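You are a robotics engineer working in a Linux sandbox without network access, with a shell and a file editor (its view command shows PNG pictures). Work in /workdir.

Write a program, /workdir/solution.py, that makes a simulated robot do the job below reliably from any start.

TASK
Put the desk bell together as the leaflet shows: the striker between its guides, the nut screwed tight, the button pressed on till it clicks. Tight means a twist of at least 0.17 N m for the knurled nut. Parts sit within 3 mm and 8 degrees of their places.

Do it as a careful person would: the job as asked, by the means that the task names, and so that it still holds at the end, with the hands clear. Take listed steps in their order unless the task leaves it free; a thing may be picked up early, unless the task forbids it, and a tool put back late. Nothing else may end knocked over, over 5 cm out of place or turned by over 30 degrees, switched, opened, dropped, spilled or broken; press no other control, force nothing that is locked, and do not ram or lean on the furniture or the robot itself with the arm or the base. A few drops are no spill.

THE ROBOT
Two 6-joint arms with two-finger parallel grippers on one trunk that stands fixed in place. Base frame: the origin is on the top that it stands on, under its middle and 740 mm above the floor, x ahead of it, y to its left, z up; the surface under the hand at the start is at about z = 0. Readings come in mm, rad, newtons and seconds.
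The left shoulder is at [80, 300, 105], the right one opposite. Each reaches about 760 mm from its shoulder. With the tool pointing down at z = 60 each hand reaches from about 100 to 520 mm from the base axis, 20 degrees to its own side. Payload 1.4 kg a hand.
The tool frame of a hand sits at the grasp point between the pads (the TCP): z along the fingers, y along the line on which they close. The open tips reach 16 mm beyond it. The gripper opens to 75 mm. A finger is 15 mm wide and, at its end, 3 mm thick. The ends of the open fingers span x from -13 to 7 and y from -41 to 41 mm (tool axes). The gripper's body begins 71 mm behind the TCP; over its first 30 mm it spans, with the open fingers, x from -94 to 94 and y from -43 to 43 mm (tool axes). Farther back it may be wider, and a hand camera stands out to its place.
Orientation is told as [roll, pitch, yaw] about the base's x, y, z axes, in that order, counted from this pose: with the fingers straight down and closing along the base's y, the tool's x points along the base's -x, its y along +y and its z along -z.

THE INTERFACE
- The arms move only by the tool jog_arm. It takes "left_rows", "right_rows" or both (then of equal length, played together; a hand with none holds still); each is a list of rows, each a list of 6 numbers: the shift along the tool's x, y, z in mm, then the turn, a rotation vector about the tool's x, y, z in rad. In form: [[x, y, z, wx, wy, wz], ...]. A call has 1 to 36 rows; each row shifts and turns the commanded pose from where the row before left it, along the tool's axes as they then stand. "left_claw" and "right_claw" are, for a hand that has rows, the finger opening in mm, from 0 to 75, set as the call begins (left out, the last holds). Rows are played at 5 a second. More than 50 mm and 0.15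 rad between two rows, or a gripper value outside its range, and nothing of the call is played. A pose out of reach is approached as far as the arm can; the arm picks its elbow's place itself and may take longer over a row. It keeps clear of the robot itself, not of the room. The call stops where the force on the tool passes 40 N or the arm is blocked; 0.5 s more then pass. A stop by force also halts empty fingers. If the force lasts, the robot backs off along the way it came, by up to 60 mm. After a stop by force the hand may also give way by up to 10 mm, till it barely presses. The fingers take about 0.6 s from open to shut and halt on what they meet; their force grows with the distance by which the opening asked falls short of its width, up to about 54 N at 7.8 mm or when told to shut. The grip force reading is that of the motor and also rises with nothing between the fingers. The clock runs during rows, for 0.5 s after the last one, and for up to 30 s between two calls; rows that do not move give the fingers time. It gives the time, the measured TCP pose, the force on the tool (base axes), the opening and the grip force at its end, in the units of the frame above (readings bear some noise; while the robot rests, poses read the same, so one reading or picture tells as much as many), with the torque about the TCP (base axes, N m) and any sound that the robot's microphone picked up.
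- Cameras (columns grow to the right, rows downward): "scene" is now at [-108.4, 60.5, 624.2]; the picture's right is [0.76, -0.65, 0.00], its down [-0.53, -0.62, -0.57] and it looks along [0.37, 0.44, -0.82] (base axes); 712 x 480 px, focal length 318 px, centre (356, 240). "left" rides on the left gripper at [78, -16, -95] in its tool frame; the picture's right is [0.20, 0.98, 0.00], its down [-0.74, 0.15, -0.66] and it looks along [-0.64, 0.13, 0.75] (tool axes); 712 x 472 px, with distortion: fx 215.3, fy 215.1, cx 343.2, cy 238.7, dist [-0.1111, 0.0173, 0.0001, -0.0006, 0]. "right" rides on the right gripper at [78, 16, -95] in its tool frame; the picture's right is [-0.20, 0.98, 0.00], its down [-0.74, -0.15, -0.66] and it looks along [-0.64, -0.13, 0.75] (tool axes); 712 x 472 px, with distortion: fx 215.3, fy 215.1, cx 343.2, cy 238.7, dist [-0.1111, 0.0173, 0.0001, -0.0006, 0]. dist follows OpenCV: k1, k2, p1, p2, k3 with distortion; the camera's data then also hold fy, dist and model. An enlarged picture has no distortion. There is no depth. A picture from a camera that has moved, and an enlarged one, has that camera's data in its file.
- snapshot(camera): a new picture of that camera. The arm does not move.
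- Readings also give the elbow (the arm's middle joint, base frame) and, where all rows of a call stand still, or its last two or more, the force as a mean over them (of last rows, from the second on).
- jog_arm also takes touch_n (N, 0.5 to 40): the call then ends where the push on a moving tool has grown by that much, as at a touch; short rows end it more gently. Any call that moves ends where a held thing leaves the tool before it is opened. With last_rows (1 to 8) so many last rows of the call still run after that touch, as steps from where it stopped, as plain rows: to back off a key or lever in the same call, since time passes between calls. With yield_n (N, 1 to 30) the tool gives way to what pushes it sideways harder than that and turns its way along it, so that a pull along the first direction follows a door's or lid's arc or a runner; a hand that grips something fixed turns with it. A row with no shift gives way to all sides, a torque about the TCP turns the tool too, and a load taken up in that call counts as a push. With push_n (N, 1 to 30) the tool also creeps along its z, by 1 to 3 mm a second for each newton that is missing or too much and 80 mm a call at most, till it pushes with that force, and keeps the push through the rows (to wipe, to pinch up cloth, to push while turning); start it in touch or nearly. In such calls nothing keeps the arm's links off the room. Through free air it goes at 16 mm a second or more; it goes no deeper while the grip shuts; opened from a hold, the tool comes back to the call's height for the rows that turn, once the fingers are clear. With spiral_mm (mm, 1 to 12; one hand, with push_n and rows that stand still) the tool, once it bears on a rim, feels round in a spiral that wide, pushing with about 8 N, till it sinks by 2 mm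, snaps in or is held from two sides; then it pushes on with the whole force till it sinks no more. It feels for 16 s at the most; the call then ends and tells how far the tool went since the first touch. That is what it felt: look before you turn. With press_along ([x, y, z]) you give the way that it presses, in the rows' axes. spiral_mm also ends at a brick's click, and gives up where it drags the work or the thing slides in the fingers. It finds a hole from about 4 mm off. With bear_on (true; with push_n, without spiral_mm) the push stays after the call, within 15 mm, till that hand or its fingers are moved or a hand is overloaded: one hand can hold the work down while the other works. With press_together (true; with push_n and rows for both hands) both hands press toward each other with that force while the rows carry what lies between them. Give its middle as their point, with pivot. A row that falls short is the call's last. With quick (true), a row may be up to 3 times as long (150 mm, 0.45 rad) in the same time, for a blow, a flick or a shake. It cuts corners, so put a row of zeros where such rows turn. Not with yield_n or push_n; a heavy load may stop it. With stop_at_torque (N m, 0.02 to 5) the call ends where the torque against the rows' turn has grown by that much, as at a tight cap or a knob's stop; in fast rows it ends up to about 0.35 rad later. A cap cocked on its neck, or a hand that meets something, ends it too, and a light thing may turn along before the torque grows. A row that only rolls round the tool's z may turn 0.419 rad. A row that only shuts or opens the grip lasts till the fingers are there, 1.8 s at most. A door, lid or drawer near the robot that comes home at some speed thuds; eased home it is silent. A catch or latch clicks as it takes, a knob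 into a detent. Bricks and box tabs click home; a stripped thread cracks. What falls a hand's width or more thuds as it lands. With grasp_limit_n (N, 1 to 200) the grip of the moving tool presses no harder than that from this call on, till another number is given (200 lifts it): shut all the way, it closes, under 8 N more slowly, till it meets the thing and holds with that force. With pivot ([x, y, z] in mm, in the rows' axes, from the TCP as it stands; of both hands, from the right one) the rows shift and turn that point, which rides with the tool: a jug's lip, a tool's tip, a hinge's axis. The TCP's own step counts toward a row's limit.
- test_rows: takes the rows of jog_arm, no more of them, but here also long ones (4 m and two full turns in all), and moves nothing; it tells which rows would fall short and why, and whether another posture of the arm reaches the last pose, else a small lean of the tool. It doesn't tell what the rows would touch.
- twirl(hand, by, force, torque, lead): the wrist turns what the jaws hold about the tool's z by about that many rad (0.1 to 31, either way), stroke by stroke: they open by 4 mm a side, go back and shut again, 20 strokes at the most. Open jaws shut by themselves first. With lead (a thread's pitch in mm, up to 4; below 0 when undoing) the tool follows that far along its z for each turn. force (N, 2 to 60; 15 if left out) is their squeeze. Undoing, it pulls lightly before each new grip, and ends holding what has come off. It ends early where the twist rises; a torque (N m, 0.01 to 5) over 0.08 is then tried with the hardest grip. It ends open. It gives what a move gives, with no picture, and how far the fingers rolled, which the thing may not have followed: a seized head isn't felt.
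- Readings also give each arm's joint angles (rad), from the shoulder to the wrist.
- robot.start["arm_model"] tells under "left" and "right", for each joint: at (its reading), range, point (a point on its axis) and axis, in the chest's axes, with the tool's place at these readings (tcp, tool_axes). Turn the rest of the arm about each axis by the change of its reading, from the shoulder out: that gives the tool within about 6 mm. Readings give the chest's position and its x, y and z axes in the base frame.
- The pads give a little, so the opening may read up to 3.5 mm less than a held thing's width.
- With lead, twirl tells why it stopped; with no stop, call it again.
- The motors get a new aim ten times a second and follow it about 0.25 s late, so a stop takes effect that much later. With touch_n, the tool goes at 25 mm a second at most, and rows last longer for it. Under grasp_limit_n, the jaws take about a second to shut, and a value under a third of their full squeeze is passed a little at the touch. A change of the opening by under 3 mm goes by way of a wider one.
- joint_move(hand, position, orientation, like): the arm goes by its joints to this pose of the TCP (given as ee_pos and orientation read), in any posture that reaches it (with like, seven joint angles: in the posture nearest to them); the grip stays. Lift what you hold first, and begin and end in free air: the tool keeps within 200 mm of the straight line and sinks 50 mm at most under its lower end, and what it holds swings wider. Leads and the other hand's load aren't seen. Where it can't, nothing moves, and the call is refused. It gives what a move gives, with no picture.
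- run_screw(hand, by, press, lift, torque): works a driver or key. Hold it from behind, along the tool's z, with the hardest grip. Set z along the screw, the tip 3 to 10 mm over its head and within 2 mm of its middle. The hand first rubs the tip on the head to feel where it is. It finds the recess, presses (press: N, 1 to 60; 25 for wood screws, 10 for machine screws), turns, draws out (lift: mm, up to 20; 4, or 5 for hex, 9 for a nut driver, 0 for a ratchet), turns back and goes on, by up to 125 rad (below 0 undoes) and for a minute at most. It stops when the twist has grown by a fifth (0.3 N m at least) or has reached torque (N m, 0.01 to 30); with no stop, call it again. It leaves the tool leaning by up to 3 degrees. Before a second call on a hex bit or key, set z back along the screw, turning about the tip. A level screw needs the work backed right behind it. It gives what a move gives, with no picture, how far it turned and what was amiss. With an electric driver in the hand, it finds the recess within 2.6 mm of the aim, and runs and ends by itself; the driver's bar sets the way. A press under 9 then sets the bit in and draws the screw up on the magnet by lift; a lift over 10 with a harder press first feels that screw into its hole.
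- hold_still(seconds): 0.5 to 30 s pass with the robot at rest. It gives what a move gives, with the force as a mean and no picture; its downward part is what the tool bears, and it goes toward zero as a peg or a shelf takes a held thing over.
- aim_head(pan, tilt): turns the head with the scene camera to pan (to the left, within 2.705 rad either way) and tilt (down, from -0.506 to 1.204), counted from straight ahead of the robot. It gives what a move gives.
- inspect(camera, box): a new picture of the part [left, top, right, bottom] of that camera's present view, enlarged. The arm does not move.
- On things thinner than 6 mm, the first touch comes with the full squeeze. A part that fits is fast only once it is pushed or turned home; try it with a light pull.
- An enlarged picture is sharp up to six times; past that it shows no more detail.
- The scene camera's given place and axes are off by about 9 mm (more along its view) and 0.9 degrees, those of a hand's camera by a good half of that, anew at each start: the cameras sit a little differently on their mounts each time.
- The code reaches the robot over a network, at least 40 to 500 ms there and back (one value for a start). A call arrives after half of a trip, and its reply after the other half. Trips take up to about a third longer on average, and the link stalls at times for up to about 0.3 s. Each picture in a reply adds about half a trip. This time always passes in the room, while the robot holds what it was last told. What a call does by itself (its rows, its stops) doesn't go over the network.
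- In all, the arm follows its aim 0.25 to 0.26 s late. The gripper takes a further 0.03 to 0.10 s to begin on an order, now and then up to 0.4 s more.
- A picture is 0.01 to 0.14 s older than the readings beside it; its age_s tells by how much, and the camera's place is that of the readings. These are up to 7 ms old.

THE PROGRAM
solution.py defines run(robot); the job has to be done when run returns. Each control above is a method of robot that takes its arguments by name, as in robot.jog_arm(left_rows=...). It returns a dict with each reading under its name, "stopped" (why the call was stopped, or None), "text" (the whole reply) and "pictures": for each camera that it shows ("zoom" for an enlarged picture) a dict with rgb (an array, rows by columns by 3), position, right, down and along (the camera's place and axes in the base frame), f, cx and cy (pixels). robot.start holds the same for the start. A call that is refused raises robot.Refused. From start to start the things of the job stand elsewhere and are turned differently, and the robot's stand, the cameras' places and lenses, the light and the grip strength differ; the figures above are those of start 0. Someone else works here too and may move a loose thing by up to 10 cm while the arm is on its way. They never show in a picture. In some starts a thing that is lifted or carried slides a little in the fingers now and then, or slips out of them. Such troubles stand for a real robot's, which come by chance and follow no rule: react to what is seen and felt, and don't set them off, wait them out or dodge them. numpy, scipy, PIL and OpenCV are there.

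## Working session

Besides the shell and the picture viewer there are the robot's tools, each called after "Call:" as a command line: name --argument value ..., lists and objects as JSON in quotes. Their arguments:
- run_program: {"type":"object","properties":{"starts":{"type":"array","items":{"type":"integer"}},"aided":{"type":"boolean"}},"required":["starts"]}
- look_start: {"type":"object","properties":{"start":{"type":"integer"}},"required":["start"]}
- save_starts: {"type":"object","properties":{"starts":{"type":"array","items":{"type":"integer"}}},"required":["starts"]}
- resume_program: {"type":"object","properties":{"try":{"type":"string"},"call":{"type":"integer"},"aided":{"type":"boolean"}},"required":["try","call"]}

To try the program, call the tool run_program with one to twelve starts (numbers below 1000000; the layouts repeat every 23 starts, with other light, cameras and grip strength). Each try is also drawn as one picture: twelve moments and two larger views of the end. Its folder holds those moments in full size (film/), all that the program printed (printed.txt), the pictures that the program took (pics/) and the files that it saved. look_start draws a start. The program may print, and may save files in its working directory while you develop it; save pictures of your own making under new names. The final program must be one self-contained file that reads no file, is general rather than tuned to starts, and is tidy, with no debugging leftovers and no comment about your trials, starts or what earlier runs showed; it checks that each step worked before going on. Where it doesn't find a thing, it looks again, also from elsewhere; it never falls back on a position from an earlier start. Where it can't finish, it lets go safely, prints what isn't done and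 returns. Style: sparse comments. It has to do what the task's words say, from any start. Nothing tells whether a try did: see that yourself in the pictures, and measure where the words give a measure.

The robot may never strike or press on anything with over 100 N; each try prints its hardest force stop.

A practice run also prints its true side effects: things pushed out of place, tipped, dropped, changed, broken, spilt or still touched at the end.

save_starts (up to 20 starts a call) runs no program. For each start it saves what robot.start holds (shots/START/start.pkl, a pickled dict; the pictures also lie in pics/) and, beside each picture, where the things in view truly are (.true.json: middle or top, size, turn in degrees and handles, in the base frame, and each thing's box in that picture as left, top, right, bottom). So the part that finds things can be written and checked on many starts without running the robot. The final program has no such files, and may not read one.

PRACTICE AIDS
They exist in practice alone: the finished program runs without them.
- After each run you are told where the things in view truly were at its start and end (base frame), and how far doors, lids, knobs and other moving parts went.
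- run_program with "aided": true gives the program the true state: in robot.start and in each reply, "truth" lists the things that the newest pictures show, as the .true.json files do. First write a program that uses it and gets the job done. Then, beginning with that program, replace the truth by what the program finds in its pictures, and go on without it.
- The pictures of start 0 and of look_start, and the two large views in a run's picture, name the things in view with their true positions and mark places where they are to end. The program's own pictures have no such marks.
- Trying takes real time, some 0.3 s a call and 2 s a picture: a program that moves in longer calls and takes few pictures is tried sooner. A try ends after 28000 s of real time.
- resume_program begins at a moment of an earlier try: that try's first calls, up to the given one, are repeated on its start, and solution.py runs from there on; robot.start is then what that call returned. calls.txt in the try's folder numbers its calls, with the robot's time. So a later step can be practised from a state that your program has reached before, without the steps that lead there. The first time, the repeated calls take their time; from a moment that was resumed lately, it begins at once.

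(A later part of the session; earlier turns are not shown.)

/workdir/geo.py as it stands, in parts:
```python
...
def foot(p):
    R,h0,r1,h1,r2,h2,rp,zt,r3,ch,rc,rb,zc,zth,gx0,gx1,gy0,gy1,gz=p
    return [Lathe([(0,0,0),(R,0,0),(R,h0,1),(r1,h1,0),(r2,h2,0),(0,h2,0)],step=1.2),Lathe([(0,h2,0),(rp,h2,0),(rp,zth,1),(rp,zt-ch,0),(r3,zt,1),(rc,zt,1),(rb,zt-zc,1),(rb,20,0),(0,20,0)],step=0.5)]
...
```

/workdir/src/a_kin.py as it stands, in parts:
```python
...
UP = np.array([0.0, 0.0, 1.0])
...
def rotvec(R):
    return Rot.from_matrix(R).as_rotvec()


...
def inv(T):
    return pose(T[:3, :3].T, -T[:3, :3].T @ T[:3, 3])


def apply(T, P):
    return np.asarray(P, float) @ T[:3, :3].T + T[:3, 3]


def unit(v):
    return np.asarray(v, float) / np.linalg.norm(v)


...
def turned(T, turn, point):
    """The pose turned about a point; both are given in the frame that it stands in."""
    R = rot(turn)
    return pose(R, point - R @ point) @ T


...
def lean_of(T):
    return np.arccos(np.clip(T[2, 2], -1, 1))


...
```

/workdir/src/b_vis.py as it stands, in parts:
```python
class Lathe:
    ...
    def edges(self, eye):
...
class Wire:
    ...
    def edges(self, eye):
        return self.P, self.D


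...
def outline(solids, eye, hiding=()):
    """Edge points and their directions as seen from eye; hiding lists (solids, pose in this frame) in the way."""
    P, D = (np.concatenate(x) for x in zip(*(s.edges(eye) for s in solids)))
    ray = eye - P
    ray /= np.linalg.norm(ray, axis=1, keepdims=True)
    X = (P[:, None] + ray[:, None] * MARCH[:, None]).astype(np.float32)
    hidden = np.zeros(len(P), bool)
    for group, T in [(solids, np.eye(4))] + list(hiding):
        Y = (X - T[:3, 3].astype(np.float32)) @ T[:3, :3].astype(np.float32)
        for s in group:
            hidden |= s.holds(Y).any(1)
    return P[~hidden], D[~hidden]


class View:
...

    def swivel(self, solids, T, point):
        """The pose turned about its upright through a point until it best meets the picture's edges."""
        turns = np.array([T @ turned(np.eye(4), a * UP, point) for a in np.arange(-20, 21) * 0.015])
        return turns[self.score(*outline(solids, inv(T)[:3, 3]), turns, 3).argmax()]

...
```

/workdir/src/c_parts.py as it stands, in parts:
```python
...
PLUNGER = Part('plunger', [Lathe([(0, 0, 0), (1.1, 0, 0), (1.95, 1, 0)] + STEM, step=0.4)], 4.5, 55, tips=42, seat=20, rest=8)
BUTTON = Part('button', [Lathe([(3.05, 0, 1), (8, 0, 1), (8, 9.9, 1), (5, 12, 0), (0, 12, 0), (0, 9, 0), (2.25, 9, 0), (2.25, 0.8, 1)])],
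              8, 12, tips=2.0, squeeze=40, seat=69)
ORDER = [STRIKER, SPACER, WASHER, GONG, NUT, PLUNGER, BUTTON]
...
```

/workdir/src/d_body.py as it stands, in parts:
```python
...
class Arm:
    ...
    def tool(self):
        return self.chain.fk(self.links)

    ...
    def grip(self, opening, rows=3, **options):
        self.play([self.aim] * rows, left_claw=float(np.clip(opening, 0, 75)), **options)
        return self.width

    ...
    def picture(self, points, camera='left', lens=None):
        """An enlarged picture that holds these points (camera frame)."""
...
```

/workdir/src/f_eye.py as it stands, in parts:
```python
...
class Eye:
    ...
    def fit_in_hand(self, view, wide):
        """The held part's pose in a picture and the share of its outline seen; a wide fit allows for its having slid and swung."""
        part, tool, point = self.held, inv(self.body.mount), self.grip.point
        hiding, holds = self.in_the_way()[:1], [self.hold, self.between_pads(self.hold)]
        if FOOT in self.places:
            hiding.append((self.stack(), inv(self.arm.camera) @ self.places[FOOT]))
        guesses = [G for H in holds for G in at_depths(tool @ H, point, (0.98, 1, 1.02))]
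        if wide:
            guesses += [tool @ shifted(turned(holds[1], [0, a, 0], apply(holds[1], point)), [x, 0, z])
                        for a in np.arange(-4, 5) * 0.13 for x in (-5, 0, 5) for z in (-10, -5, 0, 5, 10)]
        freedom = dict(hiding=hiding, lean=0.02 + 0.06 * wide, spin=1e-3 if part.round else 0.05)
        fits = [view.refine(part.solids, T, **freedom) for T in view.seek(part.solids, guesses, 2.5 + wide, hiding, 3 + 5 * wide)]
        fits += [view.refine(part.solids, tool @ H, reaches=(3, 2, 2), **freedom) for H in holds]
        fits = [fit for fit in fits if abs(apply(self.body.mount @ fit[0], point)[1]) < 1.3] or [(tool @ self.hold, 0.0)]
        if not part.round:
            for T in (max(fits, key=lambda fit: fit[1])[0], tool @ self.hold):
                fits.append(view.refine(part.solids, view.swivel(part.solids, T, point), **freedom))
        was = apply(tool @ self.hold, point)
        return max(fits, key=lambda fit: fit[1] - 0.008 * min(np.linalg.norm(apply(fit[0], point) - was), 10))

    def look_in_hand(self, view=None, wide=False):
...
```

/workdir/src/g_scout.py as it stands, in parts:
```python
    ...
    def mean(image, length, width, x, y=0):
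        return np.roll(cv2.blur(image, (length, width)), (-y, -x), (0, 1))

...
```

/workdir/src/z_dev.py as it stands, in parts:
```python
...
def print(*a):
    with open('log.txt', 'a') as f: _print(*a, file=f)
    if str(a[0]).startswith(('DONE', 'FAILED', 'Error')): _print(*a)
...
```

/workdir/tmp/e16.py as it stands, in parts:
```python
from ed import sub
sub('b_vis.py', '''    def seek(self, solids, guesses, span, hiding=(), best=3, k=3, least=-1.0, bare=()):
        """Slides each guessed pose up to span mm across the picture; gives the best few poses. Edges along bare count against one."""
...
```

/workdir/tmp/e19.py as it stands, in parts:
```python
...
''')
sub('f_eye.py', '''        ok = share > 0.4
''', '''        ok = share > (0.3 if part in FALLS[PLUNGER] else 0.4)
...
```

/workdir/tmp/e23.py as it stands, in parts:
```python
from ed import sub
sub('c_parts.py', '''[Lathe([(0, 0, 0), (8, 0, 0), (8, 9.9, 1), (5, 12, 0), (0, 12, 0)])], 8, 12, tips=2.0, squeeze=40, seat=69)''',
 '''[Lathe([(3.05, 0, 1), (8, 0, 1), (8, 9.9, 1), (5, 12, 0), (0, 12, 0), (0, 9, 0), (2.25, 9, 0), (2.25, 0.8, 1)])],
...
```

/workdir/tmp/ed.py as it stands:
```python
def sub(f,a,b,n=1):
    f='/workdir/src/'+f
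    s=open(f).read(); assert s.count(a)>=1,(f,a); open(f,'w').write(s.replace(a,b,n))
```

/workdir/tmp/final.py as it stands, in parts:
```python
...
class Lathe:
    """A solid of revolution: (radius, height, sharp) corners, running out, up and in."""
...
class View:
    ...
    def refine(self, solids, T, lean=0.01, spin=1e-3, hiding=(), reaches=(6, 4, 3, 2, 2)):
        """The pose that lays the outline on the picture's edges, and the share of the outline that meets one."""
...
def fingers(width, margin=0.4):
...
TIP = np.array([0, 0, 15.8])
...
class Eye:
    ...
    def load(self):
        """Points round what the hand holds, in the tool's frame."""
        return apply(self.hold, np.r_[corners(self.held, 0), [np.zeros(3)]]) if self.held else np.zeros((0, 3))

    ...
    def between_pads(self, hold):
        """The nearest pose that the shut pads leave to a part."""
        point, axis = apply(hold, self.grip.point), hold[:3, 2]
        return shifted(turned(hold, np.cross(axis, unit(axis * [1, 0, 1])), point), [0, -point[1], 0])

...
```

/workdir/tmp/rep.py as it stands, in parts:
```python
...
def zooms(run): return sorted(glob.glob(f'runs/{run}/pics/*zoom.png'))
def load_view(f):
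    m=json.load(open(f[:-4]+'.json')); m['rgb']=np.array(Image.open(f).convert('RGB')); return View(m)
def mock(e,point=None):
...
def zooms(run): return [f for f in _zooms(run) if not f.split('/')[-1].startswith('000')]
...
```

```bash
cd /workdir && cat > tmp/x3.py <<'E'
from rep import *
import os
A=[]
for run in sorted(os.listdir('runs')):
    if run<'050' or not os.path.exists(f'runs/{run}/log.txt'): continue
    try: L=pickle.load(open(f'runs/{run}/fits.pkl','rb'))
    except Exception: continue
    log=open(f'runs/{run}/log.txt').read()
    if 'beforebutton' not in log or 'AGAIN' in log.split('beforebutton')[1]: continue
    m=re.search(r'press \d+ \[.*?\] \[(.*?)\] True',log)
    if not m: continue
    tip=np.array(m.group(1).split(),float)
    H=[e for e in L if e['tag'].startswith('held button')]
    tilt=float(re.findall(r'grip button (\S+)',log)[-1])
    def low(h): return tip[2]-apply(inv(h),TIP)[2]
    fit=[e['mount']@e['T'] for e in H]
    ent=np.array(re.findall(r'entered \[(.*?)\]',log)[-1].split(),float)
    pl=re.findall(r'on bell plunger \S+ \[(.*?)\]',log)
    print(run,'tilt %.2f'%tilt,'pre %.1f last %.1f fits %.1f'%(low(H[0]['hold']),low(H[-1]['hold']),np.median([low(f) for f in fit])),'dx',(inv(H[0]['hold'])@H[-1]['hold'])[:3,3],'ent',ent,pl[-1:] )
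    A.append((tilt,low(H[0]['hold']),low(H[-1]['hold']),np.median([low(f) for f in fit])))
A=np.array(A); print(A.mean(0),A.std(0)); k=abs(A[:,0])<0.2; print(A[k].mean(0),A[k].std(0))
E
./py tmp/x3.py
```

```text
054_start233 tilt 0.00 pre 65.4 last 65.2 fits 65.3 dx [ 0.27  0.21 -0.09] ent [ 0.07 -0.5  -6.44] ['-0.11 -0.21 19.58']
054_start236 tilt 0.00 pre 67.1 last 66.0 fits 65.8 dx [-0.83 -0.33 -1.08] ent [ 0.    0.51 -5.46] [' 0.02  0.09 19.94']
054_start237 tilt 0.00 pre 66.8 last 66.5 fits 66.3 dx [-0.27 -1.5  -0.27] ent [-0.47 -0.54 -3.73] ['-0.1   0.26 20.11']
054_start241 tilt 0.00 pre 66.5 last 65.9 fits 65.8 dx [-0.68  0.74 -0.54] ent [ 0.18 -0.49 -3.99] [' 0.05  0.02 19.86']
054_start242 tilt 0.00 pre 67.0 last 66.2 fits 66.1 dx [-0.39 -0.46 -0.8 ] ent [-0.08  0.45 -6.71] [' 0.01 -0.03 19.92']
054_start243 tilt 0.00 pre 66.6 last 66.0 fits 65.8 dx [-0.52 -0.1  -0.6 ] ent [-1.33  0.77 -6.6 ] ['-0.03 -0.   19.51']
054_start245 tilt 0.00 pre 65.6 last 65.6 fits 65.8 dx [ 0.64  0.65 -0.  ] ent [-0.4  -0.37 -6.55] ['-0.08 -0.08 20.19']
054_start249 tilt -0.30 pre 65.2 last 66.0 fits 66.1 dx [-0.62 -0.75  0.77] ent [-0.23  0.62 -4.23] ['-0.19  0.1  19.93']
054_start250 tilt 0.00 pre 67.9 last 66.1 fits 66.0 dx [-0.27 -0.24 -1.84] ent [-0.46 -0.1  -4.81] ['-0.13 -0.02 19.19']
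054_start261 tilt -0.42 pre 66.3 last 66.5 fits 66.7 dx [-0.28  0.44  0.5 ] ent [ 0.13  0.91 -5.91] ['-0.21 -0.22 19.63']
054_start267 tilt 0.00 pre 66.6 last 66.2 fits 66.2 dx [-0.52 -0.51 -0.38] ent [-0.42 -0.41 -4.38] [' 0.    0.06 19.37']
061_start400 tilt 0.00 pre 66.8 last 65.9 fits 65.7 dx [-0.87 -1.03 -0.89] ent [ 0.95 -0.56 -6.15] ['-0.25 -0.05 19.47']
061_start403 tilt 0.00 pre 67.0 last 66.7 fits 66.8 dx [-0.73 -0.98 -0.28] ent [ 0.62  0.31 -3.84] ['-0.01  0.02 19.36']
061_start404 tilt 0.00 pre 66.6 last 66.0 fits 65.8 dx [-0.88  0.33 -0.67] ent [-1.27  0.23 -7.17] ['-0.35 -0.05 19.85']
061_start405 tilt -0.30 pre 66.8 last 67.2 fits 67.0 dx [0.67 0.85 0.36] ent [ 0.89 -1.12 -5.46] ['-0.   -0.35 19.41']
061_start406 tilt -0.15 pre 65.0 last 65.4 fits 66.1 dx [0.66 0.09 0.48] ent [-0.32 -0.75 -7.37] [' 0.17  0.15 19.87']
061_start407 tilt -0.42 pre 67.7 last 66.8 fits 67.2 dx [ 0.06 -0.59 -1.  ] ent [ 0.1   0.38 -7.07] [' 0.16  0.1  19.67']
061_start408 tilt 0.00 pre 67.5 last 65.9 fits 65.5 dx [-1.27  0.29 -1.59] ent [-0.5  -0.34 -7.21] [' 0.32  0.21 19.75']
061_start409 tilt 0.00 pre 66.4 last 66.2 fits 66.1 dx [ 0.04 -0.5  -0.24] ent [-0.59 -0.16 -5.58] [' 0.11  0.1  20.03']
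061_start411 tilt 0.00 pre 67.6 last 66.9 fits 66.6 dx [-0.63  0.61 -0.76] ent [-0.65 -0.39 -5.37] ['-0.27 -0.04 19.71']
062_start410 tilt -0.30 pre 76.6 last 68.7 fits 69.3 dx [-1.71 -1.41 -7.5 ] ent [-0.57  0.09 -5.48] ['-0.02  0.05 19.82']
066_start413 tilt -0.30 pre 67.4 last 67.0 fits 67.0 dx [ 0.29 -0.63 -0.39] ent [-1.25 -0.22 -4.59] [' 0.26 -0.11 19.7 ']
066_start415 tilt -0.55 pre 68.2 last 68.0 fits 67.9 dx [-0.14  0.42 -0.24] ent [ 0.41 -0.93 -5.61] [' 0.01  0.13 19.79']
066_start416 tilt -0.30 pre 66.6 last 67.0 fits 67.2 dx [ 0.27 -0.37  0.34] ent [ 0.32  0.14 -4.71] ['-0.26 -0.07 19.93']
066_start417 tilt 0.00 pre 66.3 last 65.8 fits 65.6 dx [-0.38 -0.5  -0.49] ent [ 0.13 -0.66 -5.13] [' 0.05  0.1  19.83']
066_start418 tilt -0.30 pre 66.0 last 66.5 fits 66.6 dx [-0.   -0.14  0.47] ent [ 0.08  0.59 -4.92] ['-0.37 -0.23 19.77']
066_start419 tilt -0.42 pre 67.1 last 67.0 fits 67.1 dx [-0.5   0.94 -0.01] ent [-1.12 -0.12 -4.54] ['-0.02 -0.03 19.76']
066_start420 tilt 0.00 pre 67.6 last 66.2 fits 66.0 dx [-0.97  0.47 -1.43] ent [ 0.94 -0.81 -3.4 ] [' 0.08  0.38 19.72']
066_start421 tilt 0.00 pre 67.7 last 66.8 fits 66.6 dx [-1.14  0.6  -0.91] ent [ 0.33 -0.87 -4.79] ['-0.06  0.33 20.  ']
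066_start422 tilt -0.30 pre 64.3 last 64.2 fits 64.4 dx [-1.03  0.71  0.11] ent [ 0.14  0.67 -5.13] [' 0.11  0.12 19.11']
069_start424 tilt -0.30 pre 67.1 last 67.7 fits 67.8 dx [-0.25 -0.48  0.61] ent [-0.41 -0.73 -4.33] []
070_start425 tilt 0.00 pre 67.7 last 67.5 fits 67.4 dx [-0.6   0.2  -0.25] ent [ 0.69 -0.29 -6.43] ['-0.05 -0.01 19.88']
070_start426 tilt 0.00 pre 65.9 last 65.9 fits 65.7 dx [-0.37 -0.57  0.05] ent [-0.89  0.63 -4.6 ] [' 0.   -0.01 19.86']
070_start427 tilt 0.00 pre 67.4 last 66.3 fits 66.2 dx [-0.75  0.08 -1.12] ent [-0.91 -0.04 -7.3 ] ['-0.18 -0.03 19.79']
070_start429 tilt -0.15 pre 64.7 last 65.8 fits 65.8 dx [ 0.59 -0.59  1.07] ent [-1.27 -0.06 -5.77] [' 0.11  0.1  19.5 ']
070_start431 tilt 0.00 pre 68.4 last 66.7 fits 66.5 dx [-1.76  0.47 -1.73] ent [-0.87  0.35 -3.  ] [' 0.21  0.13 19.92']
070_start445 tilt -0.42 pre 66.9 last 67.2 fits 67.3 dx [-0.18  0.57  0.52] ent [ 0.87  0.14 -4.67] ['-0.03 -0.03 19.49']
070_start447 tilt -0.30 pre 67.0 last 67.3 fits 67.5 dx [-0.59  1.36  0.46] ent [-0.52 -0.19 -5.05] ['-0.02  0.1  19.55']
070_start470 tilt -0.30 pre 66.3 last 67.0 fits 67.1 dx [ 0.04 -1.27  0.77] ent [ 0.46 -1.06 -4.77] ['-0.01  0.15 20.07']
[-0.14 66.97 66.45 66.45] [0.17 1.82 0.8  0.87]
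[-0.01 66.76 66.15 66.05] [0.04 0.93 0.48 0.45]
```

```bash
cd /workdir && cat > tmp/x4.py <<'E'
from rep import *
import os
A=[]
for run in sorted(os.listdir('runs')):
    if run<'050' or not os.path.exists(f'runs/{run}/log.txt'): continue
    try: L=pickle.load(open(f'runs/{run}/fits.pkl','rb'))
    except Exception: continue
    log=open(f'runs/{run}/log.txt').read()
    if 'beforebutton' not in log: continue
    part=log.split('beforebutton')[1].split('AGAIN')[0]
    m=re.search(r'\[(\d+)\] foot[^\n]*\n[^\n]*entered \[(.*?)\]',part)
    if not m: continue
    tilt=float(re.findall(r'grip button (\S+)',part)[-1])
    k=[i for i,x in enumerate(L) if x['id']==int(m.group(1))][0]; e=L[k]
    F=e['places']['foot']; eye=apply(inv(F),e['camera'][:3,3]); tool=inv(F)@e['camera']@inv(e['mount'])
    x=unit(tool[:3,0]*[1,1,0]); y=np.cross(UP,x)
    ent=np.array(m.group(2).split(),float)
    H=[h for h in L[:k] if h['tag'].startswith('held button')]
    pre=apply(tool@H[0]['hold'],[0,0,0])
    # plunger tip offset from its own look
    P=[h for h in L[:k] if h['tag']=='on bell plunger']
    tipo=np.zeros(3)
    if P:
        h=P[-1]; G=inv(h['places']['foot'])@h['camera']; o=G[:3,3]; r=apply(G@h['T'],[0,0,50])-o; tipo=o+r*(69.8-o[2])/r[2]
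    print(run,'tilt %5.2f'%tilt,'ent x %5.2f y %5.2f z %5.2f'%(ent@x,ent@y,ent[2]),'| pre x %5.2f'%(pre@x),'| tip x %5.2f y %5.2f'%(tipo@x,tipo@y),'| rel %5.2f %5.2f'%((ent-tipo)@x,(ent-tipo)@y),'MISS'*int(ent[2]>-4.1))
    A.append((tilt,ent@x,ent@y,ent[2],pre@x,tipo@x,tipo@y))
A=np.array(A)
for k in (abs(A[:,0])<0.13,A[:,0]<-0.2): print(k.sum(),A[k].mean(0),A[k].std(0))
E
./py tmp/x4.py
```

```text
054_start233 tilt  0.00 ent x -0.17 y  0.48 z -6.44 | pre x -0.44 | tip x -0.21 y  0.27 | rel  0.05  0.21 
054_start236 tilt  0.00 ent x -0.36 y  0.36 z -5.46 | pre x  0.36 | tip x -0.43 y -0.16 | rel  0.07  0.52 
054_start237 tilt  0.00 ent x  0.47 y  0.54 z -3.73 | pre x  0.62 | tip x -0.35 y -0.35 | rel  0.82  0.89 MISS
054_start241 tilt  0.00 ent x -0.45 y -0.27 z -3.99 | pre x  0.25 | tip x  0.28 y  0.13 | rel -0.73 -0.40 MISS
054_start242 tilt  0.00 ent x -0.08 y  0.45 z -6.71 | pre x  0.33 | tip x -0.03 y -0.16 | rel -0.05  0.61 
054_start243 tilt  0.00 ent x -0.49 y -1.46 z -6.60 | pre x  0.08 | tip x -0.21 y -0.13 | rel -0.27 -1.33 
054_start245 tilt  0.00 ent x  0.09 y -0.54 z -6.55 | pre x -0.63 | tip x -0.36 y -0.14 | rel  0.45 -0.40 
054_start249 tilt -0.30 ent x  0.15 y  0.65 z -4.23 | pre x  0.73 | tip x -0.70 y -0.07 | rel  0.85  0.72 
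054_start250 tilt  0.00 ent x  0.10 y -0.46 z -4.81 | pre x  0.38 | tip x -0.53 y -0.12 | rel  0.63 -0.34 
054_start261 tilt -0.42 ent x  0.48 y -0.79 z -5.91 | pre x  0.92 | tip x -0.03 y  0.33 | rel  0.51 -1.11 
054_start267 tilt  0.00 ent x  0.33 y  0.48 z -4.38 | pre x  0.81 | tip x  0.25 y  0.04 | rel  0.08  0.45 
061_start400 tilt  0.00 ent x -0.56 y -0.95 z -6.15 | pre x  0.30 | tip x -0.25 y  0.19 | rel -0.31 -1.15 
061_start403 tilt  0.00 ent x  0.62 y  0.32 z -3.84 | pre x  1.28 | tip x  0.33 y  0.05 | rel  0.29  0.27 MISS
061_start404 tilt  0.00 ent x  0.02 y -1.29 z -7.17 | pre x  0.92 | tip x  0.26 y -0.27 | rel -0.24 -1.02 
061_start405 tilt -0.30 ent x  0.64 y -1.28 z -5.46 | pre x -0.13 | tip x -0.32 y -0.28 | rel  0.96 -1.00 
061_start406 tilt -0.15 ent x  0.44 y -0.69 z -7.37 | pre x -0.31 | tip x  0.02 y  0.37 | rel  0.42 -1.05 
061_start407 tilt -0.42 ent x -0.32 y  0.23 z -7.07 | pre x -0.23 | tip x  0.03 y  0.23 | rel -0.35  0.00 
061_start408 tilt  0.00 ent x -0.24 y  0.55 z -7.21 | pre x  0.96 | tip x  0.07 y -0.38 | rel -0.32  0.94 
061_start409 tilt  0.00 ent x  0.19 y  0.58 z -5.58 | pre x  0.12 | tip x  0.21 y -0.09 | rel -0.02  0.67 
061_start411 tilt  0.00 ent x  0.39 y -0.65 z -5.37 | pre x  1.07 | tip x -0.05 y -0.24 | rel  0.44 -0.40 
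062_start410 tilt -0.30 ent x  0.36 y -0.45 z -5.48 | pre x  0.39 | tip x -0.29 y  0.08 | rel  0.65 -0.53 
063_start410 tilt -0.30 ent x  0.32 y -0.19 z -6.89 | pre x  0.16 | tip x  0.25 y -0.06 | rel  0.08 -0.13 
066_start413 tilt -0.30 ent x -0.73 y -1.04 z -4.59 | pre x -1.00 | tip x  0.30 y  0.02 | rel -1.03 -1.05 
066_start415 tilt -0.55 ent x -0.20 y -1.00 z -5.61 | pre x -0.08 | tip x  0.04 y  0.12 | rel -0.24 -1.12 
066_start416 tilt -0.30 ent x -0.01 y  0.35 z -4.71 | pre x -0.26 | tip x  0.34 y -0.30 | rel -0.36  0.65 
066_start417 tilt  0.00 ent x -0.25 y  0.62 z -5.13 | pre x  0.21 | tip x  0.23 y -0.15 | rel -0.48  0.77 
066_start418 tilt -0.30 ent x  0.36 y -0.48 z -4.92 | pre x  0.36 | tip x -0.04 y  0.43 | rel  0.39 -0.91 
066_start419 tilt -0.42 ent x  0.06 y  1.12 z -4.54 | pre x  0.60 | tip x -0.13 y -0.04 | rel  0.19  1.17 
066_start420 tilt  0.00 ent x  1.24 y  0.10 z -3.40 | pre x  2.21 | tip x -0.35 y  0.22 | rel  1.59 -0.11 MISS
066_start421 tilt  0.00 ent x  0.16 y -0.92 z -4.79 | pre x  1.34 | tip x -0.26 y  0.33 | rel  0.42 -1.24 
066_start422 tilt -0.30 ent x  0.30 y -0.61 z -5.13 | pre x  1.42 | tip x -0.35 y -0.17 | rel  0.66 -0.44 
069_start424 tilt -0.30 ent x  0.08 y  0.83 z -4.33 | pre x  0.32 | tip x  0.00 y  0.00 | rel  0.08  0.83 
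070_start425 tilt  0.00 ent x -0.15 y -0.73 z -6.43 | pre x  0.48 | tip x  0.48 y  0.27 | rel -0.62 -1.00 
070_start426 tilt  0.00 ent x -0.89 y  0.62 z -4.60 | pre x -0.37 | tip x -0.01 y -0.07 | rel -0.88  0.69 
070_start427 tilt  0.00 ent x  0.23 y -0.88 z -7.30 | pre x  1.05 | tip x  0.18 y -0.18 | rel  0.05 -0.71 
070_start428 tilt -0.42 ent x  0.09 y  1.76 z -5.23 | pre x  0.04 | tip x  0.07 y -0.16 | rel  0.01  1.92 
070_start429 tilt -0.15 ent x  0.64 y  1.10 z -5.77 | pre x  0.01 | tip x  0.17 y -0.08 | rel  0.47  1.17 
070_start431 tilt  0.00 ent x  0.51 y  0.79 z -3.00 | pre x  2.18 | tip x -0.09 y -0.35 | rel  0.60  1.14 MISS
070_start432 tilt  0.00 ent x  0.87 y  0.14 z -2.86 | pre x  0.80 | tip x -0.67 y -0.49 | rel  1.54  0.63 MISS
070_start433 tilt -0.30 ent x -0.06 y  1.08 z -5.32 | pre x  0.05 | tip x -0.59 y  0.13 | rel  0.53  0.94 
070_start445 tilt -0.42 ent x -0.08 y  0.88 z -4.67 | pre x  0.19 | tip x  0.17 y  0.04 | rel -0.25  0.84 
070_start447 tilt -0.30 ent x  0.40 y  0.38 z -5.05 | pre x  1.03 | tip x  0.28 y -0.05 | rel  0.12  0.44 
070_start470 tilt -0.30 ent x  0.29 y -1.12 z -4.77 | pre x  0.32 | tip x -0.25 y  0.28 | rel  0.54 -1.40 
23 [ 0.    0.07 -0.09 -5.28  0.62 -0.07 -0.08] [0.   0.48 0.69 1.36 0.71 0.3  0.22]
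18 [-0.35  0.12  0.02 -5.22  0.27 -0.07  0.03] [0.07 0.32 0.89 0.76 0.54 0.29 0.19]
```

```bash
cd /workdir && cat > tmp/x5.py <<'E'
from rep import *
import os
def cases():
  for run in sorted(os.listdir('runs')):
    if run[:3] not in ('054','061','066','070') or not os.path.exists(f'runs/{run}/log.txt'): continue
    try: L=pickle.load(open(f'runs/{run}/fits.pkl','rb'))
    except Exception: continue
    log=open(f'runs/{run}/log.txt').read()
    if 'beforebutton' not in log: continue
    part=log.split('beforebutton')[1].split('AGAIN')[0]
    m=re.search(r'\[(\d+)\] foot[^\n]*\n[^\n]*entered \[(.*?)\]',part)
    if not m: continue
    tilt=float(re.findall(r'grip button (\S+)',part)[-1])
    k=[i for i,x in enumerate(L) if x['id']==int(m.group(1))][0]
    yield run,tilt,[h for h in L[:k] if h['tag'].startswith('held button')],zooms(run)
if __name__=='__main__':
  models={(h,c,r):[Lathe([(3.05, 0, 1), (r-c, 0, 0),(r,c,0), (r, h, 1), (5, 11.3, 0), (0, 12, 0), (0, 9, 0), (2.25, 9, 0), (2.25, 0.8, 1)])] for h,c,r in ((9.9,0.001,8),(9.7,0.001,8),(9.9,0.2,8),(9.9,0.001,7.95),(10,0.3,8))}
  R={k:[] for k in models}
  for run,tilt,H,Z in cases():
    if run=='070_start433': continue
    for e in H[1:5]:
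        v=load_view(Z[e['n']]); j=mock(e); hid=[(fingers(e['width']),inv(e['mount']))]
        pre=inv(e['mount'])@j.between_pads(H[0]['hold'])
        for k,s in models.items():
            T,sh=v.refine(s,e['T'],hiding=hid,lean=0.02,reaches=(4,3,2,2,2))
            R[k].append((tilt,sh,np.linalg.norm(apply(T,5*UP))-np.linalg.norm(apply(pre,5*UP)),np.degrees(rotvec((inv(pre)@T)[:3,:3]))[1],apply(e['mount']@T,5*UP)[1]))
  for k,A in R.items():
    A=np.array(A)
    for m in (abs(A[:,0])<0.13,A[:,0]<-0.2): print(k,m.sum(),np.median(A[m],0),A[m].std(0))
E
./py tmp/x5.py
```

```text
(9.9, 0.001, 8) 92 [0.   0.81 1.1  0.46 0.31] [0.   0.07 0.82 0.49 0.11]
(9.9, 0.001, 8) 56 [-0.3   0.82 -0.13 -0.04  0.07] [0.08 0.09 0.71 0.98 0.38]
(9.7, 0.001, 8) 92 [0.   0.8  0.3  0.18 0.21] [0.   0.07 0.79 0.49 0.1 ]
(9.7, 0.001, 8) 56 [-0.3   0.82 -0.4  -0.22  0.03] [0.08 0.09 0.72 1.05 0.37]
(9.9, 0.2, 8) 92 [0.   0.8  0.45 0.18 0.21] [0.   0.07 0.79 0.49 0.1 ]
(9.9, 0.2, 8) 56 [-0.3   0.82 -0.21 -0.22  0.03] [0.08 0.09 0.72 1.05 0.39]
(9.9, 0.001, 7.95) 92 [0.   0.81 0.47 0.56 0.23] [0.   0.07 0.83 0.5  0.1 ]
(9.9, 0.001, 7.95) 56 [-0.3   0.81 -0.99  0.01 -0.03] [0.08 0.09 0.75 0.96 0.38]
(10, 0.3, 8) 92 [0.   0.8  0.54 0.18 0.21] [0.   0.07 0.79 0.49 0.1 ]
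(10, 0.3, 8) 56 [-0.3   0.82 -0.08 -0.22  0.03] [0.08 0.09 0.72 1.04 0.4 ]
```

```bash
cd /workdir && rm -rf tmp/src_bak7 && cp -r src tmp/src_bak7 && cat tmp/ed.py && grep -n "def lean_of" -A3 src/a_kin.py && grep -n "def turned" -A4 src/a_kin.py && cat > tmp/e28.py <<'E'
from ed import sub
sub('c_parts.py','(8, 9.9, 1), (5, 12, 0)','(8, 9.65, 1), (5, 11.3, 0)')
sub('b_vis.py','''    hidden = np.zeros(len(P), bool)
''','''    # Edges seen end-on are thinned, so that their points don't crowd in the picture.
    hidden = np.arange(len(P)) * 0.618 % 1 > 2 * np.linalg.norm(np.cross(D, ray), axis=1)
''')
sub('b_vis.py','''    def swivel(self, solids, T, point):
        """The pose turned about its upright through a point until it best meets the picture's edges."""
        turns = np.array([T @ turned(np.eye(4), a * UP, point) for a in np.arange(-20, 21) * 0.015])''','''    def swivel(self, solids, T, point, step):
        """The pose turned about a point, by multiples of a step, until it best meets the picture's edges."""
        turns = np.array([T @ turned(np.eye(4), k * np.array(step), point) for k in range(-20, 21)])''')
sub('f_eye.py','''        if not part.round:
            for T in (max(fits, key=lambda fit: fit[1])[0], tool @ self.hold):
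                fits.append(view.refine(part.solids, view.swivel(part.solids, T, point), **freedom))
        was = apply(tool @ self.hold, point)
        return max(fits, key=lambda fit: fit[1] - 0.008 * min(np.linalg.norm(apply(fit[0], point) - was), 10))
''','''        if part is PLUNGER or not part.round:
            step = [0.004, 0, 0] if part.round else [0, 0, 0.015]
            for T in (max(fits, key=merit)[0], tool @ self.hold):
                fits.append(view.refine(part.solids, view.swivel(part.solids, T, point, step), **freedom))
        return max(fits, key=merit)
''')
sub('f_eye.py','''        part, tool, point = self.held, inv(self.body.mount), self.grip.point
        hiding, holds =''','''        def merit(fit):
            D = inv(tool @ holds[1]) @ fit[0]
            slide = apply(D, point) - point
            return fit[1] - min(np.linalg.norm(slide * [0.03, 0.03, 0.008]) + 0.5 * lean_of(D), 0.3)

        part, tool, point = self.held, inv(self.body.mount), self.grip.point
        hiding, holds =''')
E
./py tmp/e28.py && cat > tmp/x6.py <<'E'
from rep import *
import os, multiprocessing as mp
def one(run):
    out=[]
    L=pickle.load(open(f'runs/{run}/fits.pkl','rb')); Z=zooms(run)
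    log=open(f'runs/{run}/log.txt').read()
    sh={int(m.group(1)):float(m.group(2)) for m in re.finditer(r'\[(\d+)\] held \w+ (?:wide )?([\d.]+)',log)}
    for e in L:
        if e['tag'].startswith('held') and e['held'] in [p.name for p in ORDER] and e['n']<len(Z):
            j=mock(e); v=load_view(Z[e['n']]); wide='wide' in e['tag']
            T,s=j.fit_in_hand(v,wide)
            D=inv(e['T'])@T; p=j.grip.point
            out.append((run,e['id'],e['held'],wide,sh[e['id']],s,apply(D,p)-p,np.degrees(rotvec(D[:3,:3]))))
    return out
if __name__=='__main__':
    runs=[r for r in sorted(os.listdir('runs')) if r[:3] in sys.argv[1].split(',')]
    with mp.Pool(2) as P: R=sum(P.map(one,runs,1),[])
    pickle.dump(R,open('tmp/x6.pkl','wb'))
    for p in ORDER:
        A=np.array([(r[4],r[5]) for r in R if r[2]==p.name]); print(p.name,len(A),A.mean(0),np.percentile(A,2,axis=0))
    for r in R:
        if np.linalg.norm(r[6])>(2 if r[2]=='button' else 1.2) or np.linalg.norm(r[7])>1.5 or r[5]<0.45 or r[3]: print(*r[:4],'%.2f %.2f'%r[4:6],*r[6:])
E
time OMP_NUM_THREADS=1 ./py tmp/x6.py 061,066,070
```

```text
def sub(f,a,b,n=1):
    f='/workdir/src/'+f
    s=open(f).read(); assert s.count(a)>=1,(f,a); open(f,'w').write(s.replace(a,b,n))
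72:def lean_of(T):
73-    return np.arccos(np.clip(T[2, 2], -1, 1))
74-
75-
62:def turned(T, turn, point):
63-    """The pose turned about a point; both are given in the frame that it stands in."""
64-    R = rot(turn)
65-    return pose(R, point - R @ point) @ T
66-multiprocessing.pool.RemoteTraceback: 
"""
Traceback (most recent call last):
  File "/workdir/tmp/x6.py", line 11, in one
    T,s=j.fit_in_hand(v,wide)
        ~~~~~~~~~~~~~^^^^^^^^
  File "<string>", line 1139, in fit_in_hand
  File "<string>", line 1030, in stack
AttributeError: 'Job' object has no attribute 'done'. Did you mean: 'undone'?
"""

The above exception was the direct cause of the following exception:

Traceback (most recent call last):
  File "/workdir/tmp/x6.py", line 17, in <module>
    with mp.Pool(2) as P: R=sum(P.map(one,runs,1),[])
                                ~~~~~^^^^^^^^^^^^
AttributeError: 'Job' object has no attribute 'done'

real	2m37.803s
user	5m5.666s
sys	0m1.877s
```

```bash
cd /workdir && sed -i 's/j=mock(e); v=load_view/j=mock(e); j.done=list(j.built); v=load_view/' tmp/x6.py && time OMP_NUM_THREADS=1 ./py tmp/x6.py 061,066,070
```

```text
striker 328 [0.73 0.72] [0.58 0.26]
spacer 243 [0.79 0.77] [0.65 0.21]
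washer 247 [0.67 0.66] [0.6  0.19]
gong 249 [0.81 0.79] [0.72 0.16]
nut 260 [0.82 0.8 ] [0.7  0.28]
plunger 220 [0.69 0.68] [0.49 0.4 ]
button 353 [0.74 0.71] [0.49 0.32]
061_start400 30 striker True 0.66 0.64 [ 0.07  0.28 -0.61] [2.97 0.83 1.89]
061_start401 25 striker True 0.59 0.59 [-0.08  0.   -0.17] [ 0.09  0.04 -0.01]
061_start401 36 striker True 0.55 0.55 [-0.16 -0.08 -0.35] [-0.32  0.17 -0.2 ]
061_start401 40 striker True 0.55 0.54 [-0.02 -0.01 -0.06] [ 0.04 -0.01  0.06]
061_start401 162 plunger False 0.59 0.55 [2.14 0.31 2.13] [-0.07  0.65 -0.  ]
061_start405 148 plunger False 0.48 0.54 [-2.06 -0.46 -3.1 ] [ 0.48 -0.1   0.  ]
061_start405 149 plunger False 0.43 0.43 [0.07 0.02 0.1 ] [0.   0.02 0.  ]
061_start405 150 plunger True 0.59 0.59 [0. 0. 0.] [0. 0. 0.]
061_start406 138 plunger False 0.63 0.60 [1.22 0.15 1.16] [ 0.06 -0.33  0.  ]
061_start407 247 button False 0.76 0.71 [0.48 0.26 2.14] [ 0.06 -0.09 -0.  ]
061_start408 142 plunger False 0.67 0.67 [1.83 0.31 0.9 ] [ 0.35 -1.81 -0.  ]
061_start408 143 plunger False 0.71 0.68 [2.14 0.37 2.  ] [ 0.15 -0.29  0.  ]
061_start408 147 plunger False 0.70 0.69 [3.07 0.52 2.35] [ 0.21 -0.34 -0.  ]
061_start408 151 plunger False 0.70 0.69 [-2.96 -0.53 -2.09] [-0.2   0.75 -0.  ]
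061_start411 142 plunger False 0.53 0.53 [1.11 0.09 1.08] [-0.72 -0.15  0.  ]
066_start418 150 button False 0.66 0.82 [0.9  0.61 3.2 ] [ 0.2  -0.07 -0.  ]
066_start422 151 button False 0.59 0.53 [-0.52  1.19 -0.8 ] [15.5   0.04  0.05]
066_start422 152 button False 0.63 0.54 [0.25 1.13 2.58] [15.44  0.24  0.08]
066_start422 154 button False 0.65 0.55 [0.29 1.07 2.95] [15.54  0.07  0.1 ]
066_start422 157 button False 0.57 0.55 [0.21 1.08 2.58] [15.37  0.29  0.08]
066_start424 16 striker False 0.77 0.00 [-0.82 -0.06 -0.59] [-0.41 -0.91 -0.31]
066_start424 17 striker False 0.75 0.20 [ 2.68 -1.36 -0.25] [ 0.59 -0.14  0.4 ]
066_start424 20 striker False 0.76 0.00 [-0.25 -0.06 -0.32] [ 0.34  0.09 -0.3 ]
066_start424 22 striker False 0.76 0.24 [1.14 1.31 1.47] [ 0.25  0.21 14.74]
066_start424 24 striker False 0.72 0.26 [ 0.03  0.81 -3.41] [ 0.26  0.25 10.25]
066_start424 26 striker False 0.62 0.00 [-0.15  0.05 -0.35] [ 0.49 -0.21 -0.39]
066_start424 28 striker False 0.69 0.00 [ 0.31 -0.05  0.44] [ 0.16 -0.39  0.47]
066_start424 36 spacer False 0.83 0.00 [-0.16 -0.08 -0.65] [0.33 0.31 0.  ]
066_start424 37 spacer False 0.78 0.55 [-0.66 -0.07 -6.37] [-0.12 -0.17 -0.  ]
066_start424 38 spacer False 0.79 0.20 [-0.16  0.   -1.17] [ 0.39 -0.02  0.  ]
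066_start424 40 spacer False 0.81 0.19 [-0.32  0.21 -0.32] [-0.02  0.1   0.  ]
066_start424 42 spacer False 0.84 0.00 [-0.01  0.01  0.01] [ 0.21  0.04 -0.  ]
066_start424 44 spacer False 0.77 0.00 [0.11 0.02 0.21] [ 0.02  0.13 -0.  ]
066_start424 46 spacer False 0.65 0.21 [1.03 0.41 1.86] [ 0.18 -0.51  0.  ]
066_start424 47 spacer False 0.72 0.26 [-0.65 -0.19 -1.98] [ 0.33 -0.32  0.  ]
066_start424 55 washer False 0.62 0.19 [-0.73  0.51 -0.47] [ 0.67 -0.64  0.  ]
066_start424 56 washer False 0.61 0.00 [ 0.01 -0.03 -0.04] [ 0.85 -0.25  0.  ]
066_start424 57 washer False 0.64 0.00 [-0.2  -0.01 -0.17] [ 0.74  0.37 -0.  ]
066_start424 59 washer False 0.61 0.18 [ 0.04  0.2  -0.13] [ 0.4   0.12 -0.  ]
066_start424 61 washer False 0.69 0.18 [ 0.1   0.16 -0.05] [ 0.53  0.05 -0.  ]
066_start424 63 washer False 0.76 0.00 [-0.47 -0.15 -0.72] [ 0.59  0.14 -0.  ]
066_start424 71 gong False 0.82 0.16 [-0.43  0.1  -0.09] [-0.39 -1.03  0.  ]
066_start424 72 gong False 0.80 0.03 [-0.08 -0.37 -0.28] [-0.38 -0.27  0.  ]
066_start424 73 gong False 0.84 0.12 [-0.29 -0.12 -0.09] [-0.15  0.37  0.  ]
066_start424 75 gong False 0.83 0.11 [-0.15 -0.17 -0.48] [-0.47 -0.44 -0.  ]
066_start424 77 gong False 0.79 0.13 [-0.05 -0.02 -0.19] [-0.44  0.12  0.  ]
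066_start424 79 gong False 0.73 0.14 [0.05 0.07 0.05] [-0.49 -0.22  0.  ]
066_start424 87 nut False 0.85 0.24 [ 0.7   0.62 -1.03] [-0.58 -0.19 -0.  ]
066_start424 88 nut False 0.84 0.34 [ 0.15 -0.09 -0.37] [-0.43 -0.13 -0.  ]
066_start424 89 nut False 0.81 0.21 [ 0.09 -0.03 -0.04] [-0.03  0.3  -0.  ]
066_start424 91 nut False 0.80 0.13 [ 1.26  0.45 -2.24] [-0.2   0.21  0.  ]
066_start424 93 nut False 0.81 0.16 [-0.38 -0.08 -0.56] [-0.07 -0.01  0.  ]
066_start424 95 nut False 0.79 0.21 [-0.21 -0.05 -0.26] [-0.36  0.37 -0.  ]
066_start424 97 nut False 0.79 0.31 [-0.63 -0.63 -2.49] [ 0.68 -0.54  0.  ]
066_start424 99 nut False 0.78 0.28 [ 0.13 -0.15 -2.64] [ 0.85 -0.08  0.  ]
066_start424 131 plunger False 0.59 0.29 [-0.55 -0.12 -1.74] [-0.58 -0.98 -0.01]
066_start424 132 plunger False 0.69 0.25 [ 0.31 -0.02  0.32] [ 0.39  0.22 -0.  ]
066_start424 134 plunger False 0.66 0.40 [2.3  0.04 1.61] [-2.88  0.66 -0.  ]
066_start424 136 plunger False 0.72 0.32 [1.33 0.71 0.61] [-0.07  0.21 -0.  ]
066_start424 138 plunger False 0.67 0.37 [ 1.23 -0.19  0.4 ] [-1.07  0.5   0.  ]
066_start424 140 plunger False 0.70 0.46 [2.47 0.28 1.61] [-0.03  0.33  0.  ]
070_start428 145 plunger False 0.29 0.47 [-1.6  -0.24 -2.2 ] [-3.08 -0.22  0.01]
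070_start428 146 plunger True 0.63 0.63 [-0.92 -0.2  -1.  ] [ 0.09 -0.33 -0.  ]
070_start428 151 plunger False 0.49 0.48 [0.62 0.19 0.53] [ 1.35 -0.71  0.01]
070_start429 22 striker False 0.73 0.26 [-2.26  1.01  3.04] [  0.66   0.28 -12.58]
070_start429 328 plunger False 0.45 0.41 [ 0.32 -0.09  0.12] [1.62 0.4  0.01]
070_start429 331 plunger False 0.62 0.55 [1.47 0.19 1.66] [ 0.05 -0.26  0.  ]
070_start429 333 plunger False 0.60 0.63 [-1.02 -0.14 -1.17] [ 0.12  0.1  -0.  ]
070_start433 29 striker False 0.64 0.63 [-0.2  -0.06  0.26] [ 0.25  0.12 -7.37]
070_start433 163 button False 0.39 0.40 [0.27 0.16 0.89] [ 0.17 -0.    0.  ]
070_start433 164 button True 0.69 0.46 [-2.41 -0.35  5.  ] [  1.42 -20.95  -0.41]
070_start433 165 button False 0.63 0.42 [-0.   -0.03 -0.27] [ 1.67  0.05 -0.  ]
070_start433 166 button False 0.68 0.49 [ 0.07 -0.11 -0.82] [1.91 0.04 0.01]
070_start433 168 button False 0.68 0.48 [ 0.64 -0.88 -6.22] [ 2.1  -0.37  0.01]
070_start433 170 button False 0.74 0.50 [-0.3   0.42  3.17] [0.1  0.28 0.  ]
070_start433 172 button False 0.72 0.46 [ 0.35 -0.44 -3.85] [2.61 0.03 0.  ]
070_start433 174 button False 0.68 0.48 [-0.01  0.17  0.32] [2.77 0.12 0.  ]
070_start433 176 button False 0.44 0.32 [-0.01  0.05  0.59] [ 0.02 -0.1  -0.  ]
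070_start433 177 button False 0.39 0.27 [-0.01  0.17 -1.32] [ 2.86 -0.13 -0.  ]
070_start433 178 button True 0.46 0.26 [-0.3  -0.98 -2.27] [-2.06  0.71  0.01]
070_start433 180 button False 0.55 0.39 [ 0.43 -1.06  2.18] [ 1.4  -0.93 -0.  ]
070_start433 181 button False 0.57 0.39 [ 0.38 -1.01  0.81] [ 0.47 -0.61 -0.  ]
070_start433 182 button True 0.52 0.34 [-0.07  0.11  0.68] [0.05 0.47 0.  ]
070_start433 184 button False 0.51 0.42 [ 0.36 -0.78  1.8 ] [ 1.05 -0.32 -0.01]
070_start433 185 button False 0.57 0.36 [ 0.3  -0.62  0.69] [ 0.88 -0.6   0.  ]
070_start433 186 button True 0.50 0.45 [-0.29 -1.28  8.08] [ 1.09 -7.59 -0.12]
070_start433 188 button False 0.53 0.40 [-0.54  0.88  5.51] [ 1.35 -0.1   0.  ]
070_start433 189 button False 0.49 0.36 [ 0.2  -0.34 -1.02] [ 1.42 -0.1   0.  ]
070_start433 190 button True 0.64 0.41 [-0.   -0.01 -0.2 ] [0.2  0.13 0.  ]
070_start433 192 button False 0.46 0.24 [ 0.02 -0.02  0.73] [-0.13  0.06 -0.  ]
070_start433 193 button False 0.62 0.36 [ 0.01 -0.12  0.59] [ 2.13  0.38 -0.  ]
070_start433 195 button False 0.58 0.34 [-0.01  0.05  0.92] [ 1.94 -0.24  0.  ]
070_start433 196 button False 0.56 0.31 [ 0.12 -0.19 -0.63] [2.14 0.02 0.  ]
070_start433 197 button True 0.53 0.37 [-0.04  0.03  0.13] [0.29 0.46 0.  ]
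070_start433 199 button False 0.54 0.36 [-0.01  0.01  0.71] [1.01 0.11 0.  ]
070_start433 200 button False 0.58 0.36 [-0.02  0.05  0.27] [1.03 0.2  0.  ]
070_start433 201 button True 0.57 0.36 [-0.01 -0.02  0.2 ] [-0.18 -0.1  -0.  ]
070_start433 203 button False 0.58 0.38 [-0.09  0.25 -2.56] [-0.48  0.57  0.  ]
070_start433 204 button False 0.53 0.36 [ 0.4  -1.11 -0.77] [-0.17 -1.05  0.  ]
070_start433 205 button True 0.52 0.33 [ 0.2  -0.41 -0.8 ] [ 0.14 -0.13 -0.  ]
070_start433 207 button False 0.58 0.38 [-0.01  0.    0.38] [ 0.32 -0.01  0.  ]
070_start433 208 button False 0.57 0.41 [ 0.3  -0.62  1.58] [ 0.48 -0.28 -0.  ]
070_start433 209 button True 0.53 0.35 [ 0.   -0.03  0.2 ] [ 0.04 -0.18 -0.  ]
070_start433 211 button False 0.59 0.39 [ 0.01 -0.04 -0.11] [-0.04 -0.15 -0.  ]
070_start433 213 button False 0.58 0.27 [ 0.75 -1.22 -4.81] [ 0.11 -0.59  0.  ]
070_start433 214 button False 0.41 0.29 [ 0.   -0.04 -0.58] [-0.05  0.    0.  ]
070_start433 215 button True 0.62 0.34 [ 2.59  0.75 -0.19] [ 1.62 -0.95  0.  ]
070_start433 217 button False 0.56 0.36 [-0.    0.01  0.28] [-0.03  0.01  0.  ]
070_start433 218 button False 0.57 0.41 [ 0.   -0.02  0.06] [ 1.08  0.2  -0.  ]
070_start433 219 button True 0.49 0.36 [ 0.07  0.32 -1.2 ] [ 0.83 -0.36 -0.  ]
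070_start433 221 button False 0.56 0.36 [0.13 0.58 0.72] [ 0.8 -0.2 -0. ]
070_start433 222 button False 0.45 0.32 [ 0.11  0.41 -0.57] [ 0.84 -0.39 -0.  ]
070_start433 223 button True 0.55 0.36 [ 0.11  0.46 -0.81] [ 1.59 -0.92 -0.01]
070_start433 225 button False 0.53 0.37 [ 0.02  0.01 -0.08] [ 1.43  0.   -0.  ]
070_start433 226 button False 0.51 0.34 [-0.02 -0.01  0.16] [ 0.08  0.17 -0.  ]
070_start433 227 button True 0.54 0.37 [-0.01 -0.05 -0.04] [-0.29  0.22  0.  ]
070_start433 229 button False 0.51 0.31 [ 0.12  0.5  -0.17] [ 2.41 -0.08 -0.01]
070_start433 230 button False 0.55 0.35 [-0.01  0.06  0.35] [0.15 0.23 0.  ]
070_start433 231 button True 0.53 0.36 [ 0.   -0.    0.08] [0.39 0.1  0.  ]
070_start433 233 button False 0.53 0.35 [-0.03  0.08  0.14] [ 1.7   0.14 -0.01]
070_start433 234 button False 0.54 0.36 [-0.02  0.02  0.19] [0.05 0.16 0.  ]
070_start433 235 button True 0.53 0.33 [-0.    0.01 -0.25] [ 0.13 -0.09 -0.  ]
070_start433 237 button False 0.49 0.34 [-0.01 -0.03  0.05] [ 0.02 -0.01  0.  ]
070_start433 238 button False 0.54 0.40 [-0.01  0.02  0.33] [-0.05  0.09  0.  ]
070_start433 239 button True 0.52 0.35 [0.01 0.01 0.09] [ 0.3  -0.03  0.  ]
070_start433 241 button False 0.55 0.35 [ 0.   -0.03  0.2 ] [-0.07 -0.05 -0.  ]
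070_start433 242 button False 0.52 0.37 [-0.   -0.02  0.21] [-0.05 -0.07  0.  ]
070_start433 243 button True 0.56 0.37 [0.   0.   0.03] [0.15 0.06 0.  ]
070_start433 245 button False 0.50 0.34 [0.01 0.07 0.26] [ 1.11  0.05 -0.  ]
070_start433 246 button False 0.50 0.35 [-0.    0.03 -1.06] [ 1.18 -0.1  -0.  ]
070_start433 247 button True 0.56 0.46 [1.68 1.06 8.86] [ 1.76 -0.71 -0.01]
070_start433 249 button False 0.50 0.33 [0.03 0.19 0.31] [ 1.91  0.02 -0.  ]
070_start433 250 button False 0.52 0.34 [-0.01  0.02 -1.09] [-0.05  0.1   0.  ]
070_start433 251 button True 0.61 0.36 [0.04 0.12 0.14] [ 1.71 -0.52 -0.01]
070_start433 282 button False 0.70 0.70 [-1.02 -0.25 -1.26] [ 0.28 -1.48 -0.  ]
070_start445 143 plunger False 0.63 0.60 [1.28 0.33 2.1 ] [ 0.08  0.43 -0.  ]
070_start445 145 plunger False 0.63 0.63 [0.71 0.2  1.16] [-0.09  0.29 -0.  ]
070_start445 168 button False 0.76 0.57 [0.02 0.75 0.99] [13.33  1.07 -0.01]
070_start445 170 button False 0.73 0.56 [0.07 0.69 0.78] [13.25  0.    0.04]
070_start445 172 button False 0.73 0.58 [0.01 0.79 0.62] [12.96  0.37  0.03]
070_start447 160 button False 0.51 0.55 [0.26 1.18 1.05] [11.19 -0.07 -0.04]
real	4m7.219s
user	7m53.427s
sys	0m2.731s
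```

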